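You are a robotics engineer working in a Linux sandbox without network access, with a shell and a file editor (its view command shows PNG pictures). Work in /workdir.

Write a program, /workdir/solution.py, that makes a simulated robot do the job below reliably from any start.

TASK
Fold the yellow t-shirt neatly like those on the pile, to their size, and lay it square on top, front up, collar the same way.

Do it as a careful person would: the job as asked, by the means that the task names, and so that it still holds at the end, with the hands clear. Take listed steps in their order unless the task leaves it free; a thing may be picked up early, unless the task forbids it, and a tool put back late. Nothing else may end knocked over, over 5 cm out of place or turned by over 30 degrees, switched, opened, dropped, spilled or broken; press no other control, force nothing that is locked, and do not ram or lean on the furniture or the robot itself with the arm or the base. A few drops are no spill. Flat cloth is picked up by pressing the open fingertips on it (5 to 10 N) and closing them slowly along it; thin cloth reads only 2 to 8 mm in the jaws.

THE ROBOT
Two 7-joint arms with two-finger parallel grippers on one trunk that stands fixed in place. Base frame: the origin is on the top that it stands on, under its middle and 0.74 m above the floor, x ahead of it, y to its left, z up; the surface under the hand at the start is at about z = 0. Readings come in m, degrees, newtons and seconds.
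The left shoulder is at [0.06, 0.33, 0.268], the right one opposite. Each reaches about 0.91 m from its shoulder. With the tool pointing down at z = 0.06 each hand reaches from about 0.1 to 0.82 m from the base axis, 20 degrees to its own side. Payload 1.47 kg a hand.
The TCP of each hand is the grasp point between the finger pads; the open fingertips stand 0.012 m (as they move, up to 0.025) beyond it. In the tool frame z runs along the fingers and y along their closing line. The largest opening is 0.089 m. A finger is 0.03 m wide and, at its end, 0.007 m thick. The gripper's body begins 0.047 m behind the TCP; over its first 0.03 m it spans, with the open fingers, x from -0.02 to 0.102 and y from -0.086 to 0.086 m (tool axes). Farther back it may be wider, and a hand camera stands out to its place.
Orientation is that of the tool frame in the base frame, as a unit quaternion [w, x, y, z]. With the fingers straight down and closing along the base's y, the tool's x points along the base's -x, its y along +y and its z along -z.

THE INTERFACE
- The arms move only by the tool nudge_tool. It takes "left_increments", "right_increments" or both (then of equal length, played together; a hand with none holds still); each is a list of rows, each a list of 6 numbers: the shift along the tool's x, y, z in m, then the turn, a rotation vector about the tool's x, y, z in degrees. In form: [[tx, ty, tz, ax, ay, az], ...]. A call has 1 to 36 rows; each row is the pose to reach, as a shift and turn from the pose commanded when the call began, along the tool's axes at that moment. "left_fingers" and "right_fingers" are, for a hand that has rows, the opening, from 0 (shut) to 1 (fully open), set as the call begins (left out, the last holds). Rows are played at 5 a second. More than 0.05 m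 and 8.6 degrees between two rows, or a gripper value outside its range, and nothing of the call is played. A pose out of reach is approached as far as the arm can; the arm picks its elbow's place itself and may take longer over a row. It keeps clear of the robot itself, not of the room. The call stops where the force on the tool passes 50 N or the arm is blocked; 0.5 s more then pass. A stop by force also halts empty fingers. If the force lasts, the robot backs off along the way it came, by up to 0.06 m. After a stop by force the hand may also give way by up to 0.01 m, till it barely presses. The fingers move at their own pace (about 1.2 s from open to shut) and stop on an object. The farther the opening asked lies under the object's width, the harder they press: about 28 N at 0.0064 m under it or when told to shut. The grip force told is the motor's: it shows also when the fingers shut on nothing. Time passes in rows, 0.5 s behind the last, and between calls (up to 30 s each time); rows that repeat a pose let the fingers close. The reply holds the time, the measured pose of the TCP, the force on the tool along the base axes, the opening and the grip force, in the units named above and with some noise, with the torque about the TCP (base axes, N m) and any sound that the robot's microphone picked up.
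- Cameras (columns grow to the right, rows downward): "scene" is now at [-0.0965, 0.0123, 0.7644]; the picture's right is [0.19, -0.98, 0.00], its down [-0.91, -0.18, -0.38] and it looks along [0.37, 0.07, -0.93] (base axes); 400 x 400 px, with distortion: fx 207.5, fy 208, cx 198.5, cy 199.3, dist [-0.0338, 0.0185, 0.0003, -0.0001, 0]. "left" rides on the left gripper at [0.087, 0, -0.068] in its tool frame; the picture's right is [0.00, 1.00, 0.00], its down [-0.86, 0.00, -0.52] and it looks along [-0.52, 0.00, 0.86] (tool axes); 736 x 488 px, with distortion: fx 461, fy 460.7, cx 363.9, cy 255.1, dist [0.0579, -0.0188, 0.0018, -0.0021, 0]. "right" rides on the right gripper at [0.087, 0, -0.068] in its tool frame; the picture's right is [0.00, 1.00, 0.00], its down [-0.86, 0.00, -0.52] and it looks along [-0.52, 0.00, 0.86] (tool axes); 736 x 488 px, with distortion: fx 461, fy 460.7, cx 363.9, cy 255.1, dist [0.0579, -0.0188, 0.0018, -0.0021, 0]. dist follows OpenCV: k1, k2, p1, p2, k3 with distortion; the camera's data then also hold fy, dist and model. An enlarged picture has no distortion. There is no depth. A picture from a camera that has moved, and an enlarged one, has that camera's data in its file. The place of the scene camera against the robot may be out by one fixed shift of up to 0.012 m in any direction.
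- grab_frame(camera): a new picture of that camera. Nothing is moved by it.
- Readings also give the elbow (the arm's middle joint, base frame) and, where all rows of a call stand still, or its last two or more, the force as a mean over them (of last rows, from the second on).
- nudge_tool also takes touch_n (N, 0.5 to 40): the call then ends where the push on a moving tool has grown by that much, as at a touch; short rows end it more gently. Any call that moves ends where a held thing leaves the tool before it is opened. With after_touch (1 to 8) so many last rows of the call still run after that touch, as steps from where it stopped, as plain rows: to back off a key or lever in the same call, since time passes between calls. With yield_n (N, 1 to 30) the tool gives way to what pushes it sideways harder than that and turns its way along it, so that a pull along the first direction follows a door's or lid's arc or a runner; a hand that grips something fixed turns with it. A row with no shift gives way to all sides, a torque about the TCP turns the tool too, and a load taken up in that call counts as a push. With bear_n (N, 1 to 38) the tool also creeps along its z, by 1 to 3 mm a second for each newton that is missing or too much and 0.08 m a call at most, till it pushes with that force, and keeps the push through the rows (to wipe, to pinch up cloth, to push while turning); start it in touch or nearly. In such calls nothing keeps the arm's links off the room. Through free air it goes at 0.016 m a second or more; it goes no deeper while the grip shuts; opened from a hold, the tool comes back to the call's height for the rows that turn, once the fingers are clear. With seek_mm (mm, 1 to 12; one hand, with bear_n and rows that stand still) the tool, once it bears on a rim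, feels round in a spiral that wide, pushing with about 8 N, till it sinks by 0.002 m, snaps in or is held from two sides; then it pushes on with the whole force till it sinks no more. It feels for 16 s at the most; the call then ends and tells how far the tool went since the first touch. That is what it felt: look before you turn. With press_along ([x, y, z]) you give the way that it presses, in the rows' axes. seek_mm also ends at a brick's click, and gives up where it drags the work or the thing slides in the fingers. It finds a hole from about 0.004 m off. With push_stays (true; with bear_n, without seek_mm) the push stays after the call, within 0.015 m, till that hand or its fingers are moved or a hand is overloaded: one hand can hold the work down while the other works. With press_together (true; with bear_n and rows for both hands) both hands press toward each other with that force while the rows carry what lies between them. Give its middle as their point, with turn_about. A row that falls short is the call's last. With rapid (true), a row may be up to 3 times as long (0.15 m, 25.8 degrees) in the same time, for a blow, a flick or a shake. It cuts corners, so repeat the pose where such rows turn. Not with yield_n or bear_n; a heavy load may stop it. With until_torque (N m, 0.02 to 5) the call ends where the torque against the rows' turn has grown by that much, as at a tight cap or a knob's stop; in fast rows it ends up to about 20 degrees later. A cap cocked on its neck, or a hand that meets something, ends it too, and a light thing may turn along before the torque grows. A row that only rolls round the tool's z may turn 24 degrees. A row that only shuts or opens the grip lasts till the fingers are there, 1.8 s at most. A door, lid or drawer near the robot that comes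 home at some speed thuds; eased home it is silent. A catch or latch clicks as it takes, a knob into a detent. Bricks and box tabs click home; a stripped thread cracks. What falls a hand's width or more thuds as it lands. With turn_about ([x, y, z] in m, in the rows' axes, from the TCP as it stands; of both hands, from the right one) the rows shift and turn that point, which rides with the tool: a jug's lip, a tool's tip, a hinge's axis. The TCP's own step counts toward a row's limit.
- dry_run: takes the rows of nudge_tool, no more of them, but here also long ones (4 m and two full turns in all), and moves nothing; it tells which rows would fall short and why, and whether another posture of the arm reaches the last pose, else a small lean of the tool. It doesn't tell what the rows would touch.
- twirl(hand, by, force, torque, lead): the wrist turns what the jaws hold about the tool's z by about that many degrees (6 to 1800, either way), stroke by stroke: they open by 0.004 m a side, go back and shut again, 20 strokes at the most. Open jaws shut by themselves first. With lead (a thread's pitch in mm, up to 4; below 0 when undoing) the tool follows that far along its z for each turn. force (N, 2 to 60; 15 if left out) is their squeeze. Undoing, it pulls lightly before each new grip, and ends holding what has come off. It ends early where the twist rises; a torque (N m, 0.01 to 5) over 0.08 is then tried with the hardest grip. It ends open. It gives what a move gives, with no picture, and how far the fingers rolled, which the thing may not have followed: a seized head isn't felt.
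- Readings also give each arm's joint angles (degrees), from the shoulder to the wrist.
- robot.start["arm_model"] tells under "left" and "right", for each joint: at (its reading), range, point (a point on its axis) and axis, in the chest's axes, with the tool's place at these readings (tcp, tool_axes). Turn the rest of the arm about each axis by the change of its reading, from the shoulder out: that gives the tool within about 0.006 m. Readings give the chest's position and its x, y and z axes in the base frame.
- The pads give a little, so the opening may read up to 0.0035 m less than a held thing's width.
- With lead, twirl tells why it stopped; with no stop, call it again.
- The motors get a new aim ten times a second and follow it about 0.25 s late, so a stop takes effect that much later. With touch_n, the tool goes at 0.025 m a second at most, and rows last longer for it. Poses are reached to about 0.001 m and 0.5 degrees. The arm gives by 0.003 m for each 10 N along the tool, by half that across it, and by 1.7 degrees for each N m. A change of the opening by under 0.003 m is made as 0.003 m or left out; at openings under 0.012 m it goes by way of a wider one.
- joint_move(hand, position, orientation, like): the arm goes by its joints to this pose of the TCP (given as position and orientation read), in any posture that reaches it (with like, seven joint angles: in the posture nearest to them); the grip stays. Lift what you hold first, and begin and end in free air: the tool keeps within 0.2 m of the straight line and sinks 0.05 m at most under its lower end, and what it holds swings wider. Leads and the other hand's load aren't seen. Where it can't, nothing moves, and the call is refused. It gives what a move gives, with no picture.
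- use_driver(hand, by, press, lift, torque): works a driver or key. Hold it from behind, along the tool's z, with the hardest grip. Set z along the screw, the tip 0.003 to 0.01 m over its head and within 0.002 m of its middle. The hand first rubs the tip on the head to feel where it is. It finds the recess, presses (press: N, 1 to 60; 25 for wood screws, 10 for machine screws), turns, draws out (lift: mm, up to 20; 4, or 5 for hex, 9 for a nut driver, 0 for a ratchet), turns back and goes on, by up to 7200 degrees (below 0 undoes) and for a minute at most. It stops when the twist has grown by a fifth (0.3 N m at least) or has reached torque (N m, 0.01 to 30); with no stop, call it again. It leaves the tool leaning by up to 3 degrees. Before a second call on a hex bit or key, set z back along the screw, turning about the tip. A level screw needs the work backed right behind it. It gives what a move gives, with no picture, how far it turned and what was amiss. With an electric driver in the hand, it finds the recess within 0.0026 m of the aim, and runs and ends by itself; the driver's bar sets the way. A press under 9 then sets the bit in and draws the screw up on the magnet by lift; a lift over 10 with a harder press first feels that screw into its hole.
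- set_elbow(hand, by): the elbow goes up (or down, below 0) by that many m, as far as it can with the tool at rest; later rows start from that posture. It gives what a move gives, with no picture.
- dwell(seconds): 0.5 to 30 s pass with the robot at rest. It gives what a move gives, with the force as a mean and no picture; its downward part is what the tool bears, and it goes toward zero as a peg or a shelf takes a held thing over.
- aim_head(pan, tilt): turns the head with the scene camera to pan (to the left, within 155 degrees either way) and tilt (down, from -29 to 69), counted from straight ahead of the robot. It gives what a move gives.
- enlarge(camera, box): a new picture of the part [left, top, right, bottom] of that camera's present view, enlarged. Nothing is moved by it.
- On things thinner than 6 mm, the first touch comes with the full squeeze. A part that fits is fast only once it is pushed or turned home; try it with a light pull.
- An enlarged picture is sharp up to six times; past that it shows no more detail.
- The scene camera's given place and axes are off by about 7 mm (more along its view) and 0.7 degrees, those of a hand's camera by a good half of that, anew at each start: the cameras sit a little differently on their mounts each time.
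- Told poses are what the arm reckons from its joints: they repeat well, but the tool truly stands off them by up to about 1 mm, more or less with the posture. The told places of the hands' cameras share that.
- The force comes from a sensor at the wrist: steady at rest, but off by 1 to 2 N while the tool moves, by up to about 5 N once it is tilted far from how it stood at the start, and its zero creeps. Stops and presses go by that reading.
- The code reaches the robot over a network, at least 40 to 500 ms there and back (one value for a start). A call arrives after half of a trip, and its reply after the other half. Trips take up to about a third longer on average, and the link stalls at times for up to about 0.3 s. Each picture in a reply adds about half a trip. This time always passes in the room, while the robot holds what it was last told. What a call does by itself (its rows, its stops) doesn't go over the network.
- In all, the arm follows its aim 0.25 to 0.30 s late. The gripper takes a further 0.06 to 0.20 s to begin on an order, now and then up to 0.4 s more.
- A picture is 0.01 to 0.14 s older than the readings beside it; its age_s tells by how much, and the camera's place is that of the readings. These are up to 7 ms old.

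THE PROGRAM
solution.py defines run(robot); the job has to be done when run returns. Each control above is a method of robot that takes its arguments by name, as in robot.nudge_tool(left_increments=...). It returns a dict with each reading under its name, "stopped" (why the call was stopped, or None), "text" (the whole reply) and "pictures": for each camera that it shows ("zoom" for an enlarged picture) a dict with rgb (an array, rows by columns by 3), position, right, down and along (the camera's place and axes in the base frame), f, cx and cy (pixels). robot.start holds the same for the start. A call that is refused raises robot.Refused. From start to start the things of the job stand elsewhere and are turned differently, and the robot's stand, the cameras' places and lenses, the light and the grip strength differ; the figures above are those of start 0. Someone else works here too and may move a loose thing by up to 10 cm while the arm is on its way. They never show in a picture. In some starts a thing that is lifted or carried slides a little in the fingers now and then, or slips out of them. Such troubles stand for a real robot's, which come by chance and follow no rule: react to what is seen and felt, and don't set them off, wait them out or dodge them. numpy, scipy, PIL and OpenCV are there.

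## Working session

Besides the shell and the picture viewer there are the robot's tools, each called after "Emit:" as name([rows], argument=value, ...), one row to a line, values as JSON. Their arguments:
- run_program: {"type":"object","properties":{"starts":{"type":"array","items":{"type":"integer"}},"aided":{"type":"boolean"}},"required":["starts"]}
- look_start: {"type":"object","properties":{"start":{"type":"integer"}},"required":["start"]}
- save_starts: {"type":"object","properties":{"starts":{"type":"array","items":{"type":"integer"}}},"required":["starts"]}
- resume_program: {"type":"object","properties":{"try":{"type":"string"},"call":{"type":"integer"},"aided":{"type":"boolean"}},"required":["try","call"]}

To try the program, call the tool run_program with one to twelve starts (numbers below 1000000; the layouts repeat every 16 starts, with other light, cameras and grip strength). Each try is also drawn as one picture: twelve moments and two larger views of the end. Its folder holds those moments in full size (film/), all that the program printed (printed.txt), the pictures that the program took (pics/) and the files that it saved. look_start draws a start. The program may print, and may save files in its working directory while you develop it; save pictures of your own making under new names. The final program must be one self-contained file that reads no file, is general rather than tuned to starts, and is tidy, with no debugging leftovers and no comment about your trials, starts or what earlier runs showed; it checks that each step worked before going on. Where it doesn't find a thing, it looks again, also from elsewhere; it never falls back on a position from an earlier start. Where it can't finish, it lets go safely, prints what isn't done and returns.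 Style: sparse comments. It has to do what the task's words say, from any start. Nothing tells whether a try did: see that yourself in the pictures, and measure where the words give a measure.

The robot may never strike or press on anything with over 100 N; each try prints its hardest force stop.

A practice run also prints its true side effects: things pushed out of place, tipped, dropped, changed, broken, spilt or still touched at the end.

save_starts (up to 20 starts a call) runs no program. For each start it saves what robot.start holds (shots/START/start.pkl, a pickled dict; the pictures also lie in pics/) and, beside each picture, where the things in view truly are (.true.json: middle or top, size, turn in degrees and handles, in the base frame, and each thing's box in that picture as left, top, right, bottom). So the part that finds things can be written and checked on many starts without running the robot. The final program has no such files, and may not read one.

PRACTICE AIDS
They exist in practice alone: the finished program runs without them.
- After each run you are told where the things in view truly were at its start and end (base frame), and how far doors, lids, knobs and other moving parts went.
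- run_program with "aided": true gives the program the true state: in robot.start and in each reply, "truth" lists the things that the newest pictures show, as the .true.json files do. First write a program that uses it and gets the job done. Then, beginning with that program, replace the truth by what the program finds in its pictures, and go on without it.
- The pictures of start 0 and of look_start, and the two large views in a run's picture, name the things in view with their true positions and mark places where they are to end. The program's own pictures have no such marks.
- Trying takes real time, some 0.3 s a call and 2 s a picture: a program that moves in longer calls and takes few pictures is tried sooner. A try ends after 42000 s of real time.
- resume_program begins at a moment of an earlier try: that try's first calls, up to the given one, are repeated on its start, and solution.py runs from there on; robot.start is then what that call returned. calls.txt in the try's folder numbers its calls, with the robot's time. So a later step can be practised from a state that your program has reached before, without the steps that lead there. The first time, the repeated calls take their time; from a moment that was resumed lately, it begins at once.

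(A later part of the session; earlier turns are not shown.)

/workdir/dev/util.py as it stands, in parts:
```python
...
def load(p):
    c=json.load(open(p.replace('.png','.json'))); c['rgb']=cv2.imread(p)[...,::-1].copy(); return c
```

```bash
cd /workdir; grep -n -A12 "def reset" runs/008_start0/solution.py; grep -A2 reset runs/008_start9/log.txt | cut -c1-160; head -4 runs/008_start9/calls.txt; grep -A12 -E "^#54 " runs/011_start10/log.txt | cut -c1-250; python3 - <<'E'
import pickle
D=pickle.load(open('/workdir/runs/011_start0/data.pkl','rb'))
for c in D['calls']:
    if 'bear_n' in c[1] and 'left_fingers' in c[1]: print(round(c[2]['time_s']),[x for x in c[2]['text'].split('\n') if not x.startswith(('left_','right_','time','chest','head','truth'))])
E
```

```text
167:    def reset(self, hand, pose):
168-        """Goes to the pose by the joints, with the elbow up and the wrist untwisted."""
169-        turn, way = rotation(pose), float(azimuth(hand, pose))
170-        x, y, z, w = turn.as_quat().tolist()
171-        self.call("joint_move", hand=hand, position=(pose[:3] - TIP * turn.apply([0, 0, 1])).tolist(),
172-                  orientation=[w, x, y, z],
173-                  like=[-SIDE[hand] * way, -20, 0, 120, 0, 80, SIDE[hand] * (float(pose[3]) - way)])
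174-
175-
176-def project(camera, points):
177-    axes = np.array([camera["right"], camera["down"], camera["along"]])
178-    x, y, z = np.moveaxis((points - np.asarray(camera["position"])) @ axes.T, -1, 0)
179-    x, y = x / np.maximum(z, 1e-3), y / np.maximum(z, 1e-3)
reset t=4.2 real=10 
   l 0.463 0.008 0.253 h-180 l(0,0) F[0.1, 0.1, -0.1] w0.0888 g0 q[27, 7, 11, 100, -1, 72, -140]
   r 0.370 -0.330 0.320 h20 l(0,0) F[0.2, -0.1, -0.3] w0.0888 g0 q[0, -32, 0, 127, 0, 85, -20]
reset t=7.4 real=16 
   l 0.370 0.330 0.319 h-20 l(0,0) F[0.2, 0.1, -0.2] w0.0888 g0 q[-1, -32, 0, 127, 0, 85, -20]
   r 0.370 -0.330 0.320 h20 l(0,0) F[-0.1, 0.0, 0.0] w0.0888 g0 q[0, -32, 0, 127, 0, 85, -20]
1 4.2 s joint_move
2 7.4 s joint_move
3 9.0 s aim_head
4 9.1 s grab_frame
#54 {'bear_n': 6, 'left_fingers': 0.0, 'right_fingers': 0.0} rows=1 t=89.5 real=1586 
   l 0.426 -0.134 0.003 h35 l(0,-0) F[1.1, -0.8, 4.9] w0.0063 g3 q[47, 37, 4, 99, -4, 43, 89] sw0.01 ex0.20
   r 0.435 -0.404 0.004 h139 l(0,0) F[-0.4, 0.4, 5.0] w0.0052 g4 q[30, 10, -39, 147, 15, 25, -161] sw0.04 ex0.15
#55 {} rows=10 t=91.2 real=1642 stopped in row 4 (left hand): the held thing left the tool; the commanded pose is now the measured one
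   l 0.424 -0.135 0.143 h35 l(-0,0) F[0.4, -0.1, 0.2] w0.0000 g16 q[47, 26, 5, 91, -2, 62, 88] sw0.01 ex0.18
   r 0.433 -0.401 0.145 h139 l(-0,-0) F[-0.1, 0.0, 0.1] w0.0033 g28 q[30, -16, -39, 140, -13, 53, -138] sw0.05 ex0.04
   SHORT left [-0.01  -0.019 -0.157 25.204 -0.187  0.195] left joints allow a turn about the tool's z of: [290.0, -90.0] | right joints allow a turn about the tool's z of: [320.0, -70.0] | stopped in row 4 (left hand): the held thing left the tool; t
   SHORT right [ 0.072 -0.09  -0.155 25.459  1.009  0.049] left joints allow a turn about the tool's z of: [290.0, -90.0] | right joints allow a turn about the tool's z of: [320.0, -70.0] | stopped in row 4 (left hand): the held thing left the tool; 
Traceback (most recent call last):
  File "solution.py", line 980, in run
    job(w, n)
    ~~~^^^^^^
  File "solution.py", line 906, in job
46 ["left joints allow a turn about the tool's z of: [150.0, -150.0]", "right joints allow a turn about the tool's z of: [100.0, -320.0]"]
90 ["left joints allow a turn about the tool's z of: [70.0, -360.0]", "right joints allow a turn about the tool's z of: [120.0, -300.0]"]
130 ["left joints allow a turn about the tool's z of: [100.0, -310.0]", "right joints allow a turn about the tool's z of: [160.0, -260.0]"]
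157 ["left joints allow a turn about the tool's z of: [240.0, -110.0]", "right joints allow a turn about the tool's z of: [290.0, -130.0]"]
184 ["left joints allow a turn about the tool's z of: [210.0, -230.0]", "right joints allow a turn about the tool's z of: [140.0, -270.0]"]
```

```bash
cd /workdir; ls; ls dev runs; wc -l dev/*.py
```

```text
dev
pics
runs
shots
solution.py
start0
dev:
dbg.py
e1.py
e2.py
e3.py
e4.py
e5.py
e6.py
ghost.py
layouts.pkl
lib0.py
lib1.py
looks.py
mock.py
mont.py
p1.py
p2.py
p3.py
p4.py
pinches.py
rect.py
t1.py
t10.py
t11.py
t12.py
t13.py
t2.py
t3.py
t4.py
t5.py
t6.py
t7.py
t8.py
t9.py
tables.pkl
util.py

runs:
003_start1
004_start1
004_start11
004_start4
005_start0
006_start1
006_start10
006_start11
006_start12
006_start2
006_start3
006_start4
006_start5
008_start0
008_start12
008_start13
008_start14
008_start15
008_start17
008_start2
008_start3
008_start6
008_start7
008_start8
008_start9
009_start0
009_start1
009_start12
009_start13
009_start14
009_start15
009_start4
009_start5
009_start6
009_start7
009_start8
009_start9
010_start0
010_start10
010_start11
010_start12
010_start13
010_start14
010_start15
010_start2
010_start3
010_start7
010_start8
010_start9
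011_start0
011_start1
011_start10
011_start11
011_start13
011_start15
011_start2
011_start3
011_start4
011_start5
011_start6
011_start7
   54 dev/dbg.py
   30 dev/e1.py
   49 dev/e2.py
   27 dev/e3.py
   48 dev/e4.py
   42 dev/e5.py
  119 dev/e6.py
   17 dev/ghost.py
   74 dev/lib0.py
  117 dev/lib1.py
   20 dev/looks.py
   38 dev/mock.py
   14 dev/mont.py
  269 dev/p1.py
  104 dev/p2.py
  252 dev/p3.py
  189 dev/p4.py
   17 dev/pinches.py
   31 dev/rect.py
   13 dev/t1.py
   27 dev/t10.py
   19 dev/t11.py
   22 dev/t12.py
   25 dev/t13.py
   12 dev/t2.py
    9 dev/t3.py
   60 dev/t4.py
   16 dev/t5.py
   36 dev/t6.py
   26 dev/t7.py
   26 dev/t8.py
   21 dev/t9.py
   22 dev/util.py
 1845 total
```

```bash
cd /workdir/dev; cat p1.py p2.py
```

```text
"""Spread the yellow t-shirt face down, fold its sides in, and fold it in half onto the pile."""
import itertools

import cv2
import numpy as np
from scipy import linalg, ndimage, optimize
from scipy.spatial.transform import Rotation

HANDS = ("left", "right")
SIDE = {"left": 1, "right": -1}
BASE = {"left": np.array([0.06, 0.33]), "right": np.array([0.06, -0.33])}
SHOULDER_Z = 0.268
UPPER_ARM, FOREARM = 0.298, 0.351
TIP = 0.0243            # fingertips beyond the TCP, with the jaws nearly shut
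WRIST = 0.271           # fingertips to the wrist, along the tool
WRIST_OFFSET = 0.076
MAX_TWIST = 160.0       # of the hand against the arm's direction
OPEN = 0.089

# Balls that stand for the robot's shape: x, y, z and radius.
HAND_BALLS = np.array([[0, 0, -0.02, 0.022], [0, 0.035, -0.08, 0.028], [0, -0.035, -0.08, 0.028],
                       [0, 0, -0.12, 0.045], [0.082, 0, -0.1, 0.035], [0, 0, -0.19, 0.047], [0, 0, -0.27, 0.055]])
FIXED_BALLS = {hand: np.array([[0, 0, z, 0.035] for z in np.arange(0.02, 0.4, 0.06)] + [[-0.08, 0, 0.78, 0.09]]
                              + [[*base, z, 0.07] for base in BASE.values() for z in (0.04, 0.15)]
                              + [[*base, 0.26, 0.085 if owner == hand else 0.12] for owner, base in BASE.items()])
               for hand in HANDS}


class Trouble(Exception):
    """A step did not work."""


def unit(deg):
    return np.stack([np.cos(np.radians(deg)), np.sin(np.radians(deg))], -1)


def angle(v):
    return np.degrees(np.arctan2(v[..., 1], v[..., 0]))


def wrap(deg, period=360.0):
    return (deg + period / 2) % period - period / 2


def norm(v):
    return np.sqrt(np.sum(np.square(v), -1))


def dot(a, b):
    return np.sum(a * b, -1)


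def left_of(v):
    return np.stack([-v[..., 1], v[..., 0]], -1)


def over(x):
    return np.maximum(x, 0)


def joined(*parts):
    """Joins vectors and numbers along the last axis; the first part is a vector."""
    parts = [np.asarray(part, float) for part in parts]
    shape = np.broadcast_shapes(parts[0].shape[:-1], *(part.shape for part in parts[1:]))
    return np.concatenate([np.broadcast_to(parts[0], shape + parts[0].shape[-1:]),
                           *(np.broadcast_to(part, shape)[..., None] for part in parts[1:])], -1)


def inside(polygon, points):
    """How far the points lie inside a convex polygon; negative outside."""
    edges = np.roll(polygon, -1, 0) - polygon
    normals = left_of(edges) / norm(edges)[:, None] * np.sign(dot(left_of(edges[0]), edges[1]))
    return np.min(points @ normals.T - dot(polygon, normals), -1)


# A pose is [x, y, z of the fingertips, heading of the hand camera, lean of the fingers along x and y].

def axes(poses):
    """The tool's x, y and z axes, as rows."""
    lean = np.radians(poses[..., 4:])
    tilt = norm(lean)
    z = joined(np.sinc(tilt / np.pi)[..., None] * lean, -np.cos(tilt))
    flat = joined(unit(poses[..., 3]), 0)
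    x = flat - (dot(flat, z) / (1 - z[..., 2]))[..., None] * (z - (0, 0, 1))
    return np.stack([x, np.cross(z, x), z], -2)


def azimuth(hand, xy):
    return angle(np.asarray(xy)[..., :2] - BASE[hand])


def skeleton(hand, tips, pointing):
    """Elbow and wrist from the shoulder, and by how much the arm is overstretched or the elbow swings back."""
    flange = tips - (*BASE[hand], SHOULDER_Z) - WRIST * pointing
    out = joined(flange[..., :2] / norm(flange[..., :2])[..., None], 0)
    aside = out - pointing * dot(out, pointing)[..., None]
    wrist = flange - WRIST_OFFSET * aside / norm(aside)[..., None]
    span = norm(wrist)
    rise = np.arctan2(wrist[..., 2], dot(wrist, out)) + np.arccos(
        np.clip((UPPER_ARM ** 2 + span ** 2 - FOREARM ** 2) / (2 * UPPER_ARM * span), -1, 1))
    elbow = UPPER_ARM * joined(out[..., :2] * np.cos(rise)[..., None], np.sin(rise))
    return elbow, wrist, over(span - 0.63) + over(0.125 - span) + over(-0.135 - dot(elbow, out))


def upright(hand, tips, heading):
    """The most upright poses in reach."""
    out = unit(azimuth(hand, tips))
    tilts = np.arange(-36.0, 46.0, 3.0)
    pointing = joined(out[..., None, :] * np.sin(np.radians(tilts))[:, None], -np.cos(np.radians(tilts)))
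    strain = skeleton(hand, np.asarray(tips)[..., None, :], pointing)[2]
    tilt = tilts[np.argmin(strain + 2e-4 * abs(tilts), -1)]
    return joined(tips, heading, tilt * out[..., 0], tilt * out[..., 1])


def overlap(a, b):
    """How deep two sets of balls reach into each other."""
    a, b = a[..., :, None, :], b[..., None, :, :]
    return np.max(a[..., 3] + b[..., 3] - norm(a[..., :3] - b[..., :3]), (-1, -2))


def faults(table, poses):
    """Everything that speaks against these poses of the hands, in metres."""
    found, balls = [], []
    for hand, pose in poses.items():
        frame = axes(pose)
        elbow, wrist, strain = skeleton(hand, pose[..., :3], frame[..., 2, :])
        grip = joined(pose[..., None, :3] + HAND_BALLS[:, :3] @ frame, HAND_BALLS[:, 3])
        links = np.stack([elbow * 0.5] + [elbow + t * (wrist - elbow) for t in (0, 0.25, 0.5, 0.75, 1)], -2)
        balls.append(np.concatenate([grip, joined(links + (*BASE[hand], SHOULDER_Z), 0.06)], -2))
        twist = abs(pose[..., 3] - angle(wrist))
        beyond = np.max(grip[..., 3] - inside(table, grip[..., :2]), -1)
        found += [strain, over(overlap(grip, FIXED_BALLS[hand]) + 0.02), 0.003 * over(twist - MAX_TWIST), 0.3 * over(beyond)]
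    if len(balls) == 2:
        found.append(over(overlap(*balls) + 0.02))
    return np.stack(found, -1)


def eased(table, wished, still, level):
    """Bends the headings and leans of the paths as far as their faults demand.

    The hands in still stand where they are. With level, the fingertips end at one height.
    """
    hands, start = list(wished), np.stack(list(wished.values()), 1)
    count, size = len(start), 3 * len(hands)

    def poses(bend):
        bent = start + np.concatenate([0 * bend, bend], -1)
        return {hand: bent[..., k, :] for k, hand in enumerate(hands)}

    def errors(bend):
        paths = poses(bend)
        rest = {hand: np.broadcast_to(pose, bend.shape[:-2] + (6,)) for hand, pose in still.items()}
        tilts = [dot(path[..., 4:], left_of(unit(path[..., 3]))) for path in paths.values()]
        return joined(1000 * faults(table, {**paths, **rest}), *(5 * level * (np.arange(count) == count - 1) * t for t in tilts))

    if abs(errors(np.zeros((count, len(hands), 3)))).max() < 1:
        return wished
    smooth = np.kron(np.vstack([0.1 * np.eye(count), 0.4 * (np.eye(count) - np.eye(count, k=-1))]), np.eye(size))

    def residuals(x):
        return np.concatenate([errors(x.reshape(count, -1, 3)).ravel(), smooth @ x])

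    def slopes(x):
        tries = errors(x.reshape(count, -1, 3) + 0.2 * np.eye(size + 1, size).reshape(size + 1, 1, -1, 3))
        return np.vstack([linalg.block_diag(*np.moveaxis(tries[:-1] - tries[-1], 0, -1) / 0.2), smooth])

    plain = np.stack([upright(hand, path[:, :3], path[:, 3]) - path for hand, path in wished.items()], 1)[..., 3:]
    first = min((share * plain.ravel() for share in (0, 0.5, 1)), key=lambda x: norm(residuals(x)))
    best = optimize.least_squares(residuals, first, slopes, x_scale=10, ftol=2e-3, max_nfev=30)
    return poses(best.x.reshape(count, -1, 3))


def stepped(now, goals, step, turn):
    """Cuts the hands' ways from now through their goals into rows of limited size."""
    keys = np.stack([np.vstack([now[hand], *way]) for hand, way in goals.items()], 1)
    rows = []
    for a, b in zip(keys, keys[1:]):
        tilt = np.radians(np.maximum(norm(a[:, 4:]), norm(b[:, 4:])))
        swing = norm((b - a)[:, 3:]) * np.sqrt(1 + np.sin(tilt / 2))
        count = max(1, int(np.ceil(max(norm((b - a)[:, :3]).max() / step, swing.max() / turn))))
        rows += list(np.linspace(a, b, count + 1)[1:])
    return dict(zip(goals, np.moveaxis(rows, 1, 0)))


class Arms:
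    """Moves the two hands through poses in the base frame."""

    def __init__(self, robot, table):
        self.robot = robot
        self.table = table
        self.state = robot.start

    def call(self, name, **args):
        reply = getattr(self.robot, name)(**args)
        if "left_position" in reply:
            self.state = reply
        return reply

    def frame(self, hand):
        w, x, y, z = self.state[hand + "_orientation"]
        return np.array(self.state[hand + "_position"]), Rotation.from_quat([x, y, z, w])

    def pose(self, hand):
        tcp, turn = self.frame(hand)
        axis = turn.apply([0, 0, 1])
        lean = axis[:2] / max(norm(axis[:2]), 1e-9) * np.degrees(np.arccos(np.clip(-axis[2], -1, 1)))
        erect = Rotation.from_rotvec([-lean[1], lean[0], 0], degrees=True) * turn
        rough = azimuth(hand, tcp) + SIDE[hand] * self.state[hand + "_joint angles"][6]
        heading = rough + wrap(angle(erect.apply([1, 0, 0])) - rough)
        return np.array([*(tcp + TIP * axis), heading, *lean])

    def width(self, hand):
        return self.state[hand + "_width"]

    def force(self, hand):
        return np.array(self.state[hand + "_force"])

    def play(self, paths, opening=None, **options):
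        """Runs one pose a row. Returns why the robot stopped, or None."""
        for first in range(0, max(map(len, paths.values())), 36):
            args = dict(options)
            for hand, path in paths.items():
                tcp, turn = self.frame(hand)
                path = path[first:first + 36]
                frames = axes(path)
                shifts = turn.inv().apply(path[:, :3] - TIP * frames[:, 2] - tcp)
                turns = (turn.inv() * Rotation.from_matrix(frames.transpose(0, 2, 1))).as_rotvec(degrees=True)
                args[hand + "_increments"] = np.hstack([shifts, turns]).tolist()
                if opening is not None:
                    args[hand + "_fingers"] = opening / OPEN
            stopped = self.call("nudge_tool", **args)["stopped"]
            if stopped:
                return stopped
        return None

    def swivel(self, hand):
        """How far the elbow has drifted from its highest place."""
        pose = self.pose(hand)
        elbow = skeleton(hand, pose[:3], axes(pose)[2])[0] + (*BASE[hand], SHOULDER_Z)
        return norm(elbow - self.state[hand + "_elbow"])

    def raise_elbows(self, hands):
        for hand in hands:
            if self.swivel(hand) > (0.04 if self.state[hand + "_elbow"][0] < -0.07 else 0.09):
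                self.call("set_elbow", hand=hand, by=0.15)

    def move(self, goals, opening=None, step=0.045, level=False, **options):
        """Takes each hand through its list of poses, in step with the other."""
        now = {hand: self.pose(hand) for hand in HANDS}
        still = {hand: now[hand] for hand in HANDS if hand not in goals}
        paths = eased(self.table, stepped(now, goals, step, 6.5), still, level)
        paths = stepped(now, paths, 0.046, 8.2)
        drift = np.max([abs(np.gradient(azimuth(hand, np.vstack([now[hand], path])))[1:])
                        * np.interp(norm(path[:, :2] - BASE[hand]), (0.3, 0.45), (1, 0.3))
                        for hand, path in paths.items()], 0)
        legs = (np.cumsum(drift) * 0.999 / (drift.sum() + 1e-9) * np.ceil(drift.sum() / 22)).astype(int)
        for rows in np.split(np.arange(len(legs)), np.flatnonzero(np.diff(legs)) + 1):
            self.raise_elbows(paths)
            stopped = self.play({hand: path[rows] for hand, path in paths.items()}, opening, **options)
            if stopped:
                return stopped
        return None

    def stay(self, hands, rows, opening=None, **options):
        for hand in hands:
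            options[hand + "_increments"] = [[0.0] * 6] * rows
            if opening is not None:
                options[hand + "_fingers"] = opening / OPEN
        return self.call("nudge_tool", **options)["stopped"]


def project(camera, points):
    turn = np.array([camera["right"], camera["down"], camera["along"]])
    x, y, z = np.moveaxis((points - np.asarray(camera["position"])) @ turn.T, -1, 0)
    x, y = x / np.maximum(z, 1e-3), y / np.maximum(z, 1e-3)
    if camera.get("dist") is not None:
        k1, k2, p1, p2, k3 = camera["dist"]
        r2 = np.minimum(x * x + y * y, 3.0)
        scale = 1 + k1 * r2 + k2 * r2 ** 2 + k3 * r2 ** 3
        x, y = (x * scale + 2 * p1 * x * y + p2 * (r2 + 2 * x * x),
                y * scale + p1 * (r2 + 2 * y * y) + 2 * p2 * x * y)
    return np.stack([camera["f"] * x + camera["cx"], camera.get("fy", camera["f"]) * y + camera["cy"]], -1)


def corrected(camera, fix):
    turn = Rotation.from_rotvec(fix[3:])
    return {**camera, "position": camera["position"] + fix[:3],
            **{name: turn.apply(camera[name]) for name in ("right", "down", "along")}}


def sample(picture, points):
    uv = project(picture, points).astype(np.float32)
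    return cv2.remap(picture["rgb"], uv[..., 0], uv[..., 1], cv2.INTER_LINEAR)


def tint(rgb):
    """Logarithms of red over green, blue over green, and green."""
    log = np.log(cv2.GaussianBlur(rgb.astype(np.float32), (0, 0), 0.7) + 4)
    return np.stack([log[..., 0] - log[..., 1], log[..., 2] - log[..., 1], log[..., 1]], -1)


def disc(radius):
    return cv2.getStructuringElement(cv2.MORPH_ELLIPSE, (2 * radius + 1,) * 2)


def opened(mask, radius):
    return cv2.morphologyEx(mask.astype(np.uint8), cv2.MORPH_OPEN, disc(radius)) > 0


def closed(mask, radius):
    return cv2.morphologyEx(mask.astype(np.uint8), cv2.MORPH_CLOSE, disc(radius)) > 0


def largest(mask):
    labels, count = ndimage.label(mask)
    return labels == 1 + np.argmax(np.bincount(labels.ravel())[1:]) if count else mask


class Grid:
    """A square raster on the table: rows run along x, columns along y."""

    def __init__(self, centre, half, cell):
        self.cell = cell
        self.origin = np.asarray(centre, float) - half
        self.size = int(round(2 * half / cell))
        self.xy = self.origin + cell * np.moveaxis(np.indices((self.size,) * 2), 0, -1)

    def draw(self, polygon):
        mask = np.zeros((self.size,) * 2, np.uint8)
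        corners = np.round((polygon - self.origin)[:, ::-1] / self.cell * 16).astype(np.int32)
        return cv2.fillPoly(mask, [corners], 1, shift=4) > 0

    def outline(self, mask):
        contours, _ = cv2.findContours(mask.astype(np.uint8), cv2.RETR_EXTERNAL, cv2.CHAIN_APPROX_NONE)
        return self.origin + self.cell * max(contours, key=len)[:, 0, ::-1]

    def read(self, values, points):
        index = np.moveaxis((points - self.origin) / self.cell, -1, 0)
        return ndimage.map_coordinates(values, index, order=1, mode="nearest")


def find_table(picture):
    """The table top's corners and its tint."""
    grid = Grid((0.25, 0.0), 1.0, 0.005)
    colour = tint(sample(picture, joined(grid.xy, 0)))
    wood = np.median(colour[np.all(abs(grid.xy - (0.32, 0)) < (0.2, 0.3), -1)], 0)
    smooth = cv2.GaussianBlur(colour, (0, 0), 1.0)
    edge = np.sqrt(sum(np.sum(g ** 2, -1) for g in np.gradient(smooth, axis=(0, 1))))
    top = largest(opened(np.all(abs(colour - wood) < (0.08, 0.1, 0.45), -1) & (edge < 0.025), 3))
    centre, size, turn = cv2.minAreaRect(grid.xy[top].astype(np.float32))
    return cv2.boxPoints((centre, (size[0] + 0.015, size[1] + 0.015), turn)).astype(float), wood


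def find_tips(picture, pose):
    """Where an edge of the shut fingertips is, where the picture shows it, and how well it matches."""
    across, along = np.meshgrid(0.0005 * np.arange(-120, 121), 0.0005 * np.arange(-150, 91))
    points = pose[:3] + joined([-0.007], across, along) @ axes(pose)
    light = sample(picture, points).max(-1).astype(np.float32)
    dark = -np.clip(light / max(np.percentile(light, 70), 1), 0.35, 0.7)
    y, z = across[90:166, 80:161], along[90:166, 80:161]
    shape = (abs(y) < 0.006) & (z < 0) | (abs(y) < 0.013) & (z < -0.0125)
    score = cv2.matchTemplate(dark.astype(np.float32), shape.astype(np.float32), cv2.TM_CCOEFF_NORMED)
    row, column = np.unravel_index(np.argmax(score), score.shape)
    return points[150, 120], points[row + 60, column + 40], score.max()


def camera_fix(sightings):
    """The shift and turn of the scene camera that explain where the fingertips were seen."""
    def errors(fix):
        misses = [(project(corrected(picture, fix), true) - project(picture, seen)) / picture["f"] / 0.0015
                  for picture, true, seen in sightings]
        return np.concatenate([*misses, fix[:3] / 0.008, fix[3:] / 0.012])
    return optimize.least_squares(errors, np.zeros(6), x_scale=0.01, loss="soft_l1").x
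```

```bash
cd /workdir/dev; cat p3.py
```

```text
PILE_TOP = 0.042
# Half of the flat shirt's outline: across from its middle line, and down from its neck.
HALF_SHIRT = np.array([(0.054, 0), (0.128, 0.06), (0.23, 0.13), (0.18, 0.205), (0.15, 0.18), (0.15, 0.42)])
SHIRT = np.vstack([HALF_SHIRT, HALF_SHIRT[::-1] * (-1, 1)])
LENGTH = 0.42
DRAG = 0.04             # cloth is pulled this much farther than it is long, to draw out creases
SQUARE = np.array([(1, 1), (1, -1), (-1, -1), (-1, 1)])


class Frame:
    """Places on a shirt: across to the left of its collar's direction, and down from its neck."""

    def __init__(self, neck, heading):
        self.neck, self.heading = np.asarray(neck, float), heading
        self.up = unit(heading)
        self.across = left_of(self.up)

    def at(self, across, down):
        return self.neck + np.asarray(across)[..., None] * self.across - np.asarray(down)[..., None] * self.up

    def local(self, points):
        return dot(points - self.neck, self.across), dot(self.neck - points, self.up)


class Pile(Frame):
    def __init__(self, neck, heading, width, length):
        super().__init__(neck, heading)
        self.width, self.length = width, length
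        self.corners = self.at(SQUARE[:, 0] * width / 2, (1 + SQUARE[:, 1]) * length / 2)


class Cloth:
    """The yellow shirt as seen from above."""

    def __init__(self, grid, mask, colour):
        self.grid, self.mask, self.colour = grid, mask, colour
        self.points = grid.xy[mask]
        self.outline = grid.outline(mask)
        self.centre = self.points.mean(0)
        self.area = len(self.points) * grid.cell ** 2
        self.distance = grid.cell * (ndimage.distance_transform_edt(~mask) - ndimage.distance_transform_edt(mask))

    def inward(self, point, reach=0.03):
        way = self.points[norm(self.points - point) < reach].mean(0) - point
        return way / norm(way)

    def farthest(self, way):
        return self.outline[np.argmax(self.outline @ way)]

    def gaps(self, points):
        """How far the points lie outside the outline; negative inside."""
        return self.grid.read(self.distance, points)

    def fit(self, guess, shape):
        """The frame near the guess in which the shape lies best on the outline."""
        rim = np.concatenate(np.linspace(shape, np.roll(shape, -1, 0), 6, endpoint=False)).T
        x = [*guess.neck, guess.heading]
        for scale in (0.02, 0.005):
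            x = optimize.least_squares(lambda x: self.gaps(Frame(x[:2], x[2]).at(*rim)), x, loss="cauchy", f_scale=scale,
                                       x_scale=(0.01, 0.01, 3)).x
        return Frame(x[:2], x[2])

    def ends(self):
        rim = self.outline[::2]
        return rim[list(np.unravel_index(np.argmax(norm(rim[:, None] - rim)), (len(rim),) * 2))]


def yellow(colour):
    return (colour[..., 1] < -0.28) & (colour[..., 0] > -0.1)


def blue(colour):
    return (colour[..., 1] > 0.35) & (colour[..., 0] < -0.25) & (colour[..., 1] + 0.35 * colour[..., 0] > 0.2)


def red(colour):
    return colour[..., 0] > 0.4


def white(colour):
    return (colour[..., 1] > 0.1) & (colour[..., 2] > 0.05) & (colour[..., 0] > -0.22)


class Eyes:
    """Finds the table, the pile and the shirt with the scene camera."""

    def __init__(self, arms):
        self.arms = arms
        self.fix = np.zeros(6)
        self.scene = self.wood = None

    def look(self):
        self.scene = corrected(self.arms.call("grab_frame", camera="scene")["pictures"]["scene"], self.fix)

    def zoom(self, points):
        uv = project(self.scene, points)
        limit = np.array(self.scene["rgb"].shape[1::-1]) - 1
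        half = np.clip(np.ptp(uv, axis=0).max() / 2, 33, limit.min() / 2)
        middle = np.clip((uv.min(0) + uv.max(0)) / 2, half, limit - half)
        box = [int(v) for v in (*(middle - half), *(middle + half))]
        return corrected(self.arms.call("enlarge", camera="scene", box=box)["pictures"]["zoom"], self.fix)

    def colours(self, picture, grid, z):
        return tint(sample(picture, joined(grid.xy, z))) - self.wood

    def close_up(self, test, z):
        """A fine raster round the largest patch on the table that passes the test, and its colours."""
        coarse = Grid(self.arms.table.mean(0), 0.8, 0.005)
        patch = largest(opened(test(self.colours(self.scene, coarse, z)) & coarse.draw(self.arms.table), 1))
        if patch.sum() * coarse.cell ** 2 < 0.008:
            raise Trouble(f"the {test.__name__} shirt is not in sight")
        low, high = coarse.xy[patch].min(0) - 0.04, coarse.xy[patch].max(0) + 0.04
        grid = Grid((low + high) / 2, max(high - low) / 2, 0.0015)
        hull = coarse.outline(cv2.dilate(patch.astype(np.uint8), disc(8)))
        return grid, self.colours(self.zoom(joined(hull, z)), grid, z)

    def pile(self):
        grid, colour = self.close_up(blue, PILE_TOP - 0.006)
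        top = ndimage.binary_fill_holes(largest(opened(blue(colour), 2)))
        inner = cv2.erode(top.astype(np.uint8), disc(10)) > 0
        sails, hull = opened(white(colour) & inner, 1), opened(red(colour) & inner, 1)
        if not (sails.any() and hull.any()):
            raise Trouble("the front of the pile's top shirt is hidden")
        rough = angle(grid.xy[sails].mean(0) - grid.xy[hull].mean(0))
        rim = grid.outline(top)

        def box(heading):
            across, down = Frame((0, 0), heading).local(rim)
            return np.percentile(across, [4, 96]), np.percentile(down, [0.5, 96])

        heading = min(rough + np.arange(-15, 15, 0.5), key=lambda h: np.prod(np.ptp(box(h), axis=1)))
        across, down = box(heading)
        return Pile(Frame((0, 0), heading).at(across.mean(), down[0]), wrap(heading), np.ptp(across), np.ptp(down))

    def cloth(self, z=0.004):
        grid, colour = self.close_up(yellow, z)
        mask = opened(yellow(colour) & grid.draw(self.arms.table), 1)
        return Cloth(grid, ndimage.binary_fill_holes(largest(closed(mask, 3))), colour)

    def carved(self, cloth, hand):
        """Takes away what the hand's camera shows to be bare table, so that raised folds do not widen the outline."""
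        rgb = sample(self.arms.call("grab_frame", camera=hand)["pictures"][hand], joined(cloth.grid.xy, 0.004))
        colour, lit = tint(rgb), rgb.max(-1) > 50
        if (lit & ~cloth.mask).sum() < 1000:
            return cloth
        colour -= np.median(colour[lit & ~cloth.mask], 0)
        bare = lit & np.all(abs(colour - (0, 0, -0.25)) < (0.12, 0.2, 0.5), -1)
        bare = cv2.erode(largest(opened(bare, 2)).astype(np.uint8), disc(2)) > 0
        return Cloth(cloth.grid, largest(opened(cloth.mask & ~bare, 2)), cloth.colour)


def pair(middle, turn, width, z):
    """Fingertips of both hands. At a turn of 0 the left hand is straight to the left of the right one."""
    return {hand: joined(middle + SIDE[hand] * width / 2 * unit(turn + 90), z) for hand in HANDS}


def turn_of(tips):
    return wrap(angle(tips["left"] - tips["right"]) - 90)


def within_twist(hand, tips, heading):
    way = azimuth(hand, tips)
    return way + np.clip(heading - way, -MAX_TWIST, MAX_TWIST)


def awkward(table, tips, pinch=False):
    """How hard it is to have the fingertips there, in metres."""
    poses = {hand: upright(hand, at, azimuth(hand, at)) for hand, at in tips.items()}
    lean = sum(norm(pose[..., 4:]) for pose in poses.values())
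    cost = faults(table, poses).sum(-1)
    for hand, pose in poses.items():
        wish = turn_of(tips) + 90 * SIDE[hand] if len(tips) == 2 else pose[..., 3] - 90 * SIDE[hand]
        pose[..., 3] = within_twist(hand, pose, wish)
    comfort = sum(over(norm(at[..., :2] - BASE[hand]) - 0.6) + 3 * over(0.28 - norm(at[..., :2] - BASE[hand]))
                  + 5 * over(0.32 - norm(at[..., :2] - BASE[hand] * (1, -1))) + 5 * over(0.22 - norm(at[..., :2]))
                  for hand, at in tips.items())
    return np.minimum(cost, faults(table, poses).sum(-1)) + (8e-4 if pinch else 1e-4) * lean + 0.02 * comfort


def crowding(table, pile, points):
    """How far cloth at these points would come too near the table's edge, the pile or the robot."""
    posts = np.array([BASE["left"], BASE["right"], (0.02, 0)])
    room = np.min([inside(table, points), -inside(pile.corners, points) - 0.01, points[..., 0] - 0.04,
                   norm(points[..., None, :] - posts).min(-1) - 0.07], (0, -1))
    return 2 * over(0.012 - room) + 0.15 * over(0.05 - room)


def placements(table, pile, footprint):
    """Frames in which the footprint (across, down) fits on the table, and their crowding."""
    x, y, heading = np.mgrid[0.06:0.8:0.02, -0.6:0.61:0.02, -180:180:10].reshape(3, -1)
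    keep = inside(table, joined(x[:, None], y)) > -0.05
    neck, heading = joined(x[:, None], y)[keep], heading[keep]
    cost = crowding(table, pile, Frame(neck[:, None], heading[:, None]).at(*footprint.T))
    best = np.argsort(cost)[:max(np.sum(cost < 0.02), 300)]
    return Frame(neck[best], heading[best]), cost[best]


def filled(polygon):
    """Points along the polygon's outline and inside it."""
    rim = np.concatenate(np.linspace(polygon, np.roll(polygon, -1, 0), 3, endpoint=False))
    return np.concatenate([rim, (rim[::3] + polygon.mean(0)) / 2, [polygon.mean(0)]])


def both_hands(frame, facing, across, down, z):
    return {hand: joined(frame.at(facing * SIDE[hand] * across, down), z) for hand in HANDS}


def either_way(table, *keys):
    """The cost of taking two points through these places, with the better choice of hands."""
    return np.minimum(*(sum(awkward(table, dict(zip(hands, key)), k == 0) for k, key in enumerate(keys))
                        for hands in (HANDS, HANDS[::-1])))


def plan_folding(table, pile, facing):
    """Where to spread the shirt. With a facing of 1, the left hand works on the side to the left of the collar."""
    frame, cost = placements(table, pile, filled(SHIRT))
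    keep = abs(wrap(frame.heading + 90 * (facing - 1))) <= 120
    frame, cost = Frame(frame.neck[keep], frame.heading[keep]), cost[keep]
    for across, down, z, pinch in ((0.13, 0, 0.4, False), (0.13, 0.4, 0.01, False), (0.075, 0.04, 0, True)):
        cost = cost + awkward(table, both_hands(frame, facing, across, down, z), pinch)
    best = np.argsort(cost)[:1500]
    frame, cost = Frame(frame.neck[best], frame.heading[best]), cost[best]
    for side in (1, -1):
        start, end = ([joined(frame.at(side * across, down), 0.005) for across, down in key]
                      for key in (((0.2, 0.16), (0.135, 0.4)), ((-0.01, 0.16), (0.055, 0.4))))
        single = sum(np.minimum(*(awkward(table, {hand: a}, True) + awkward(table, {hand: b}) for hand in HANDS))
                     for a, b in zip(start, end))
        cost = cost + np.minimum(either_way(table, start, end), single + 0.03)
    best = np.argmin(cost)
    return Frame(frame.neck[best], frame.heading[best]), cost[best]


def plan_drape(table, pile, near, width, drop):
    """Where to lay cloth that hangs from both hands so that its free corners can be picked up next.

    The frame's neck is where the hands end, and its heading is the way they travel.
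    """
    footprint = np.array([(width / 2, -0.02), (0.16, drop), (-0.16, drop), (-width / 2, -0.02)])
    frame, crowded = placements(table, pile, filled(footprint))
    choices = []
    for facing in (1, -1):
        keep = abs(wrap(frame.heading + 90 * (facing - 1))) <= 70
        part, cost = Frame(frame.neck[keep], frame.heading[keep]), crowded[keep]
        for across, down, z, pinch in ((width / 2, 0, 0.01, False), (width / 2, drop + DRAG, drop, False), (0.14, drop - 0.02, 0, True)):
            cost = cost + awkward(table, both_hands(part, facing, across, down, z), pinch)
        cost = cost + 0.01 * norm(part.at(0, drop / 2) - near)
        if keep.any():
            best = np.argmin(cost)
            choices.append((Frame(part.neck[best], part.heading[best]), facing, cost[best]))
    return min(choices, key=lambda choice: choice[2])
```

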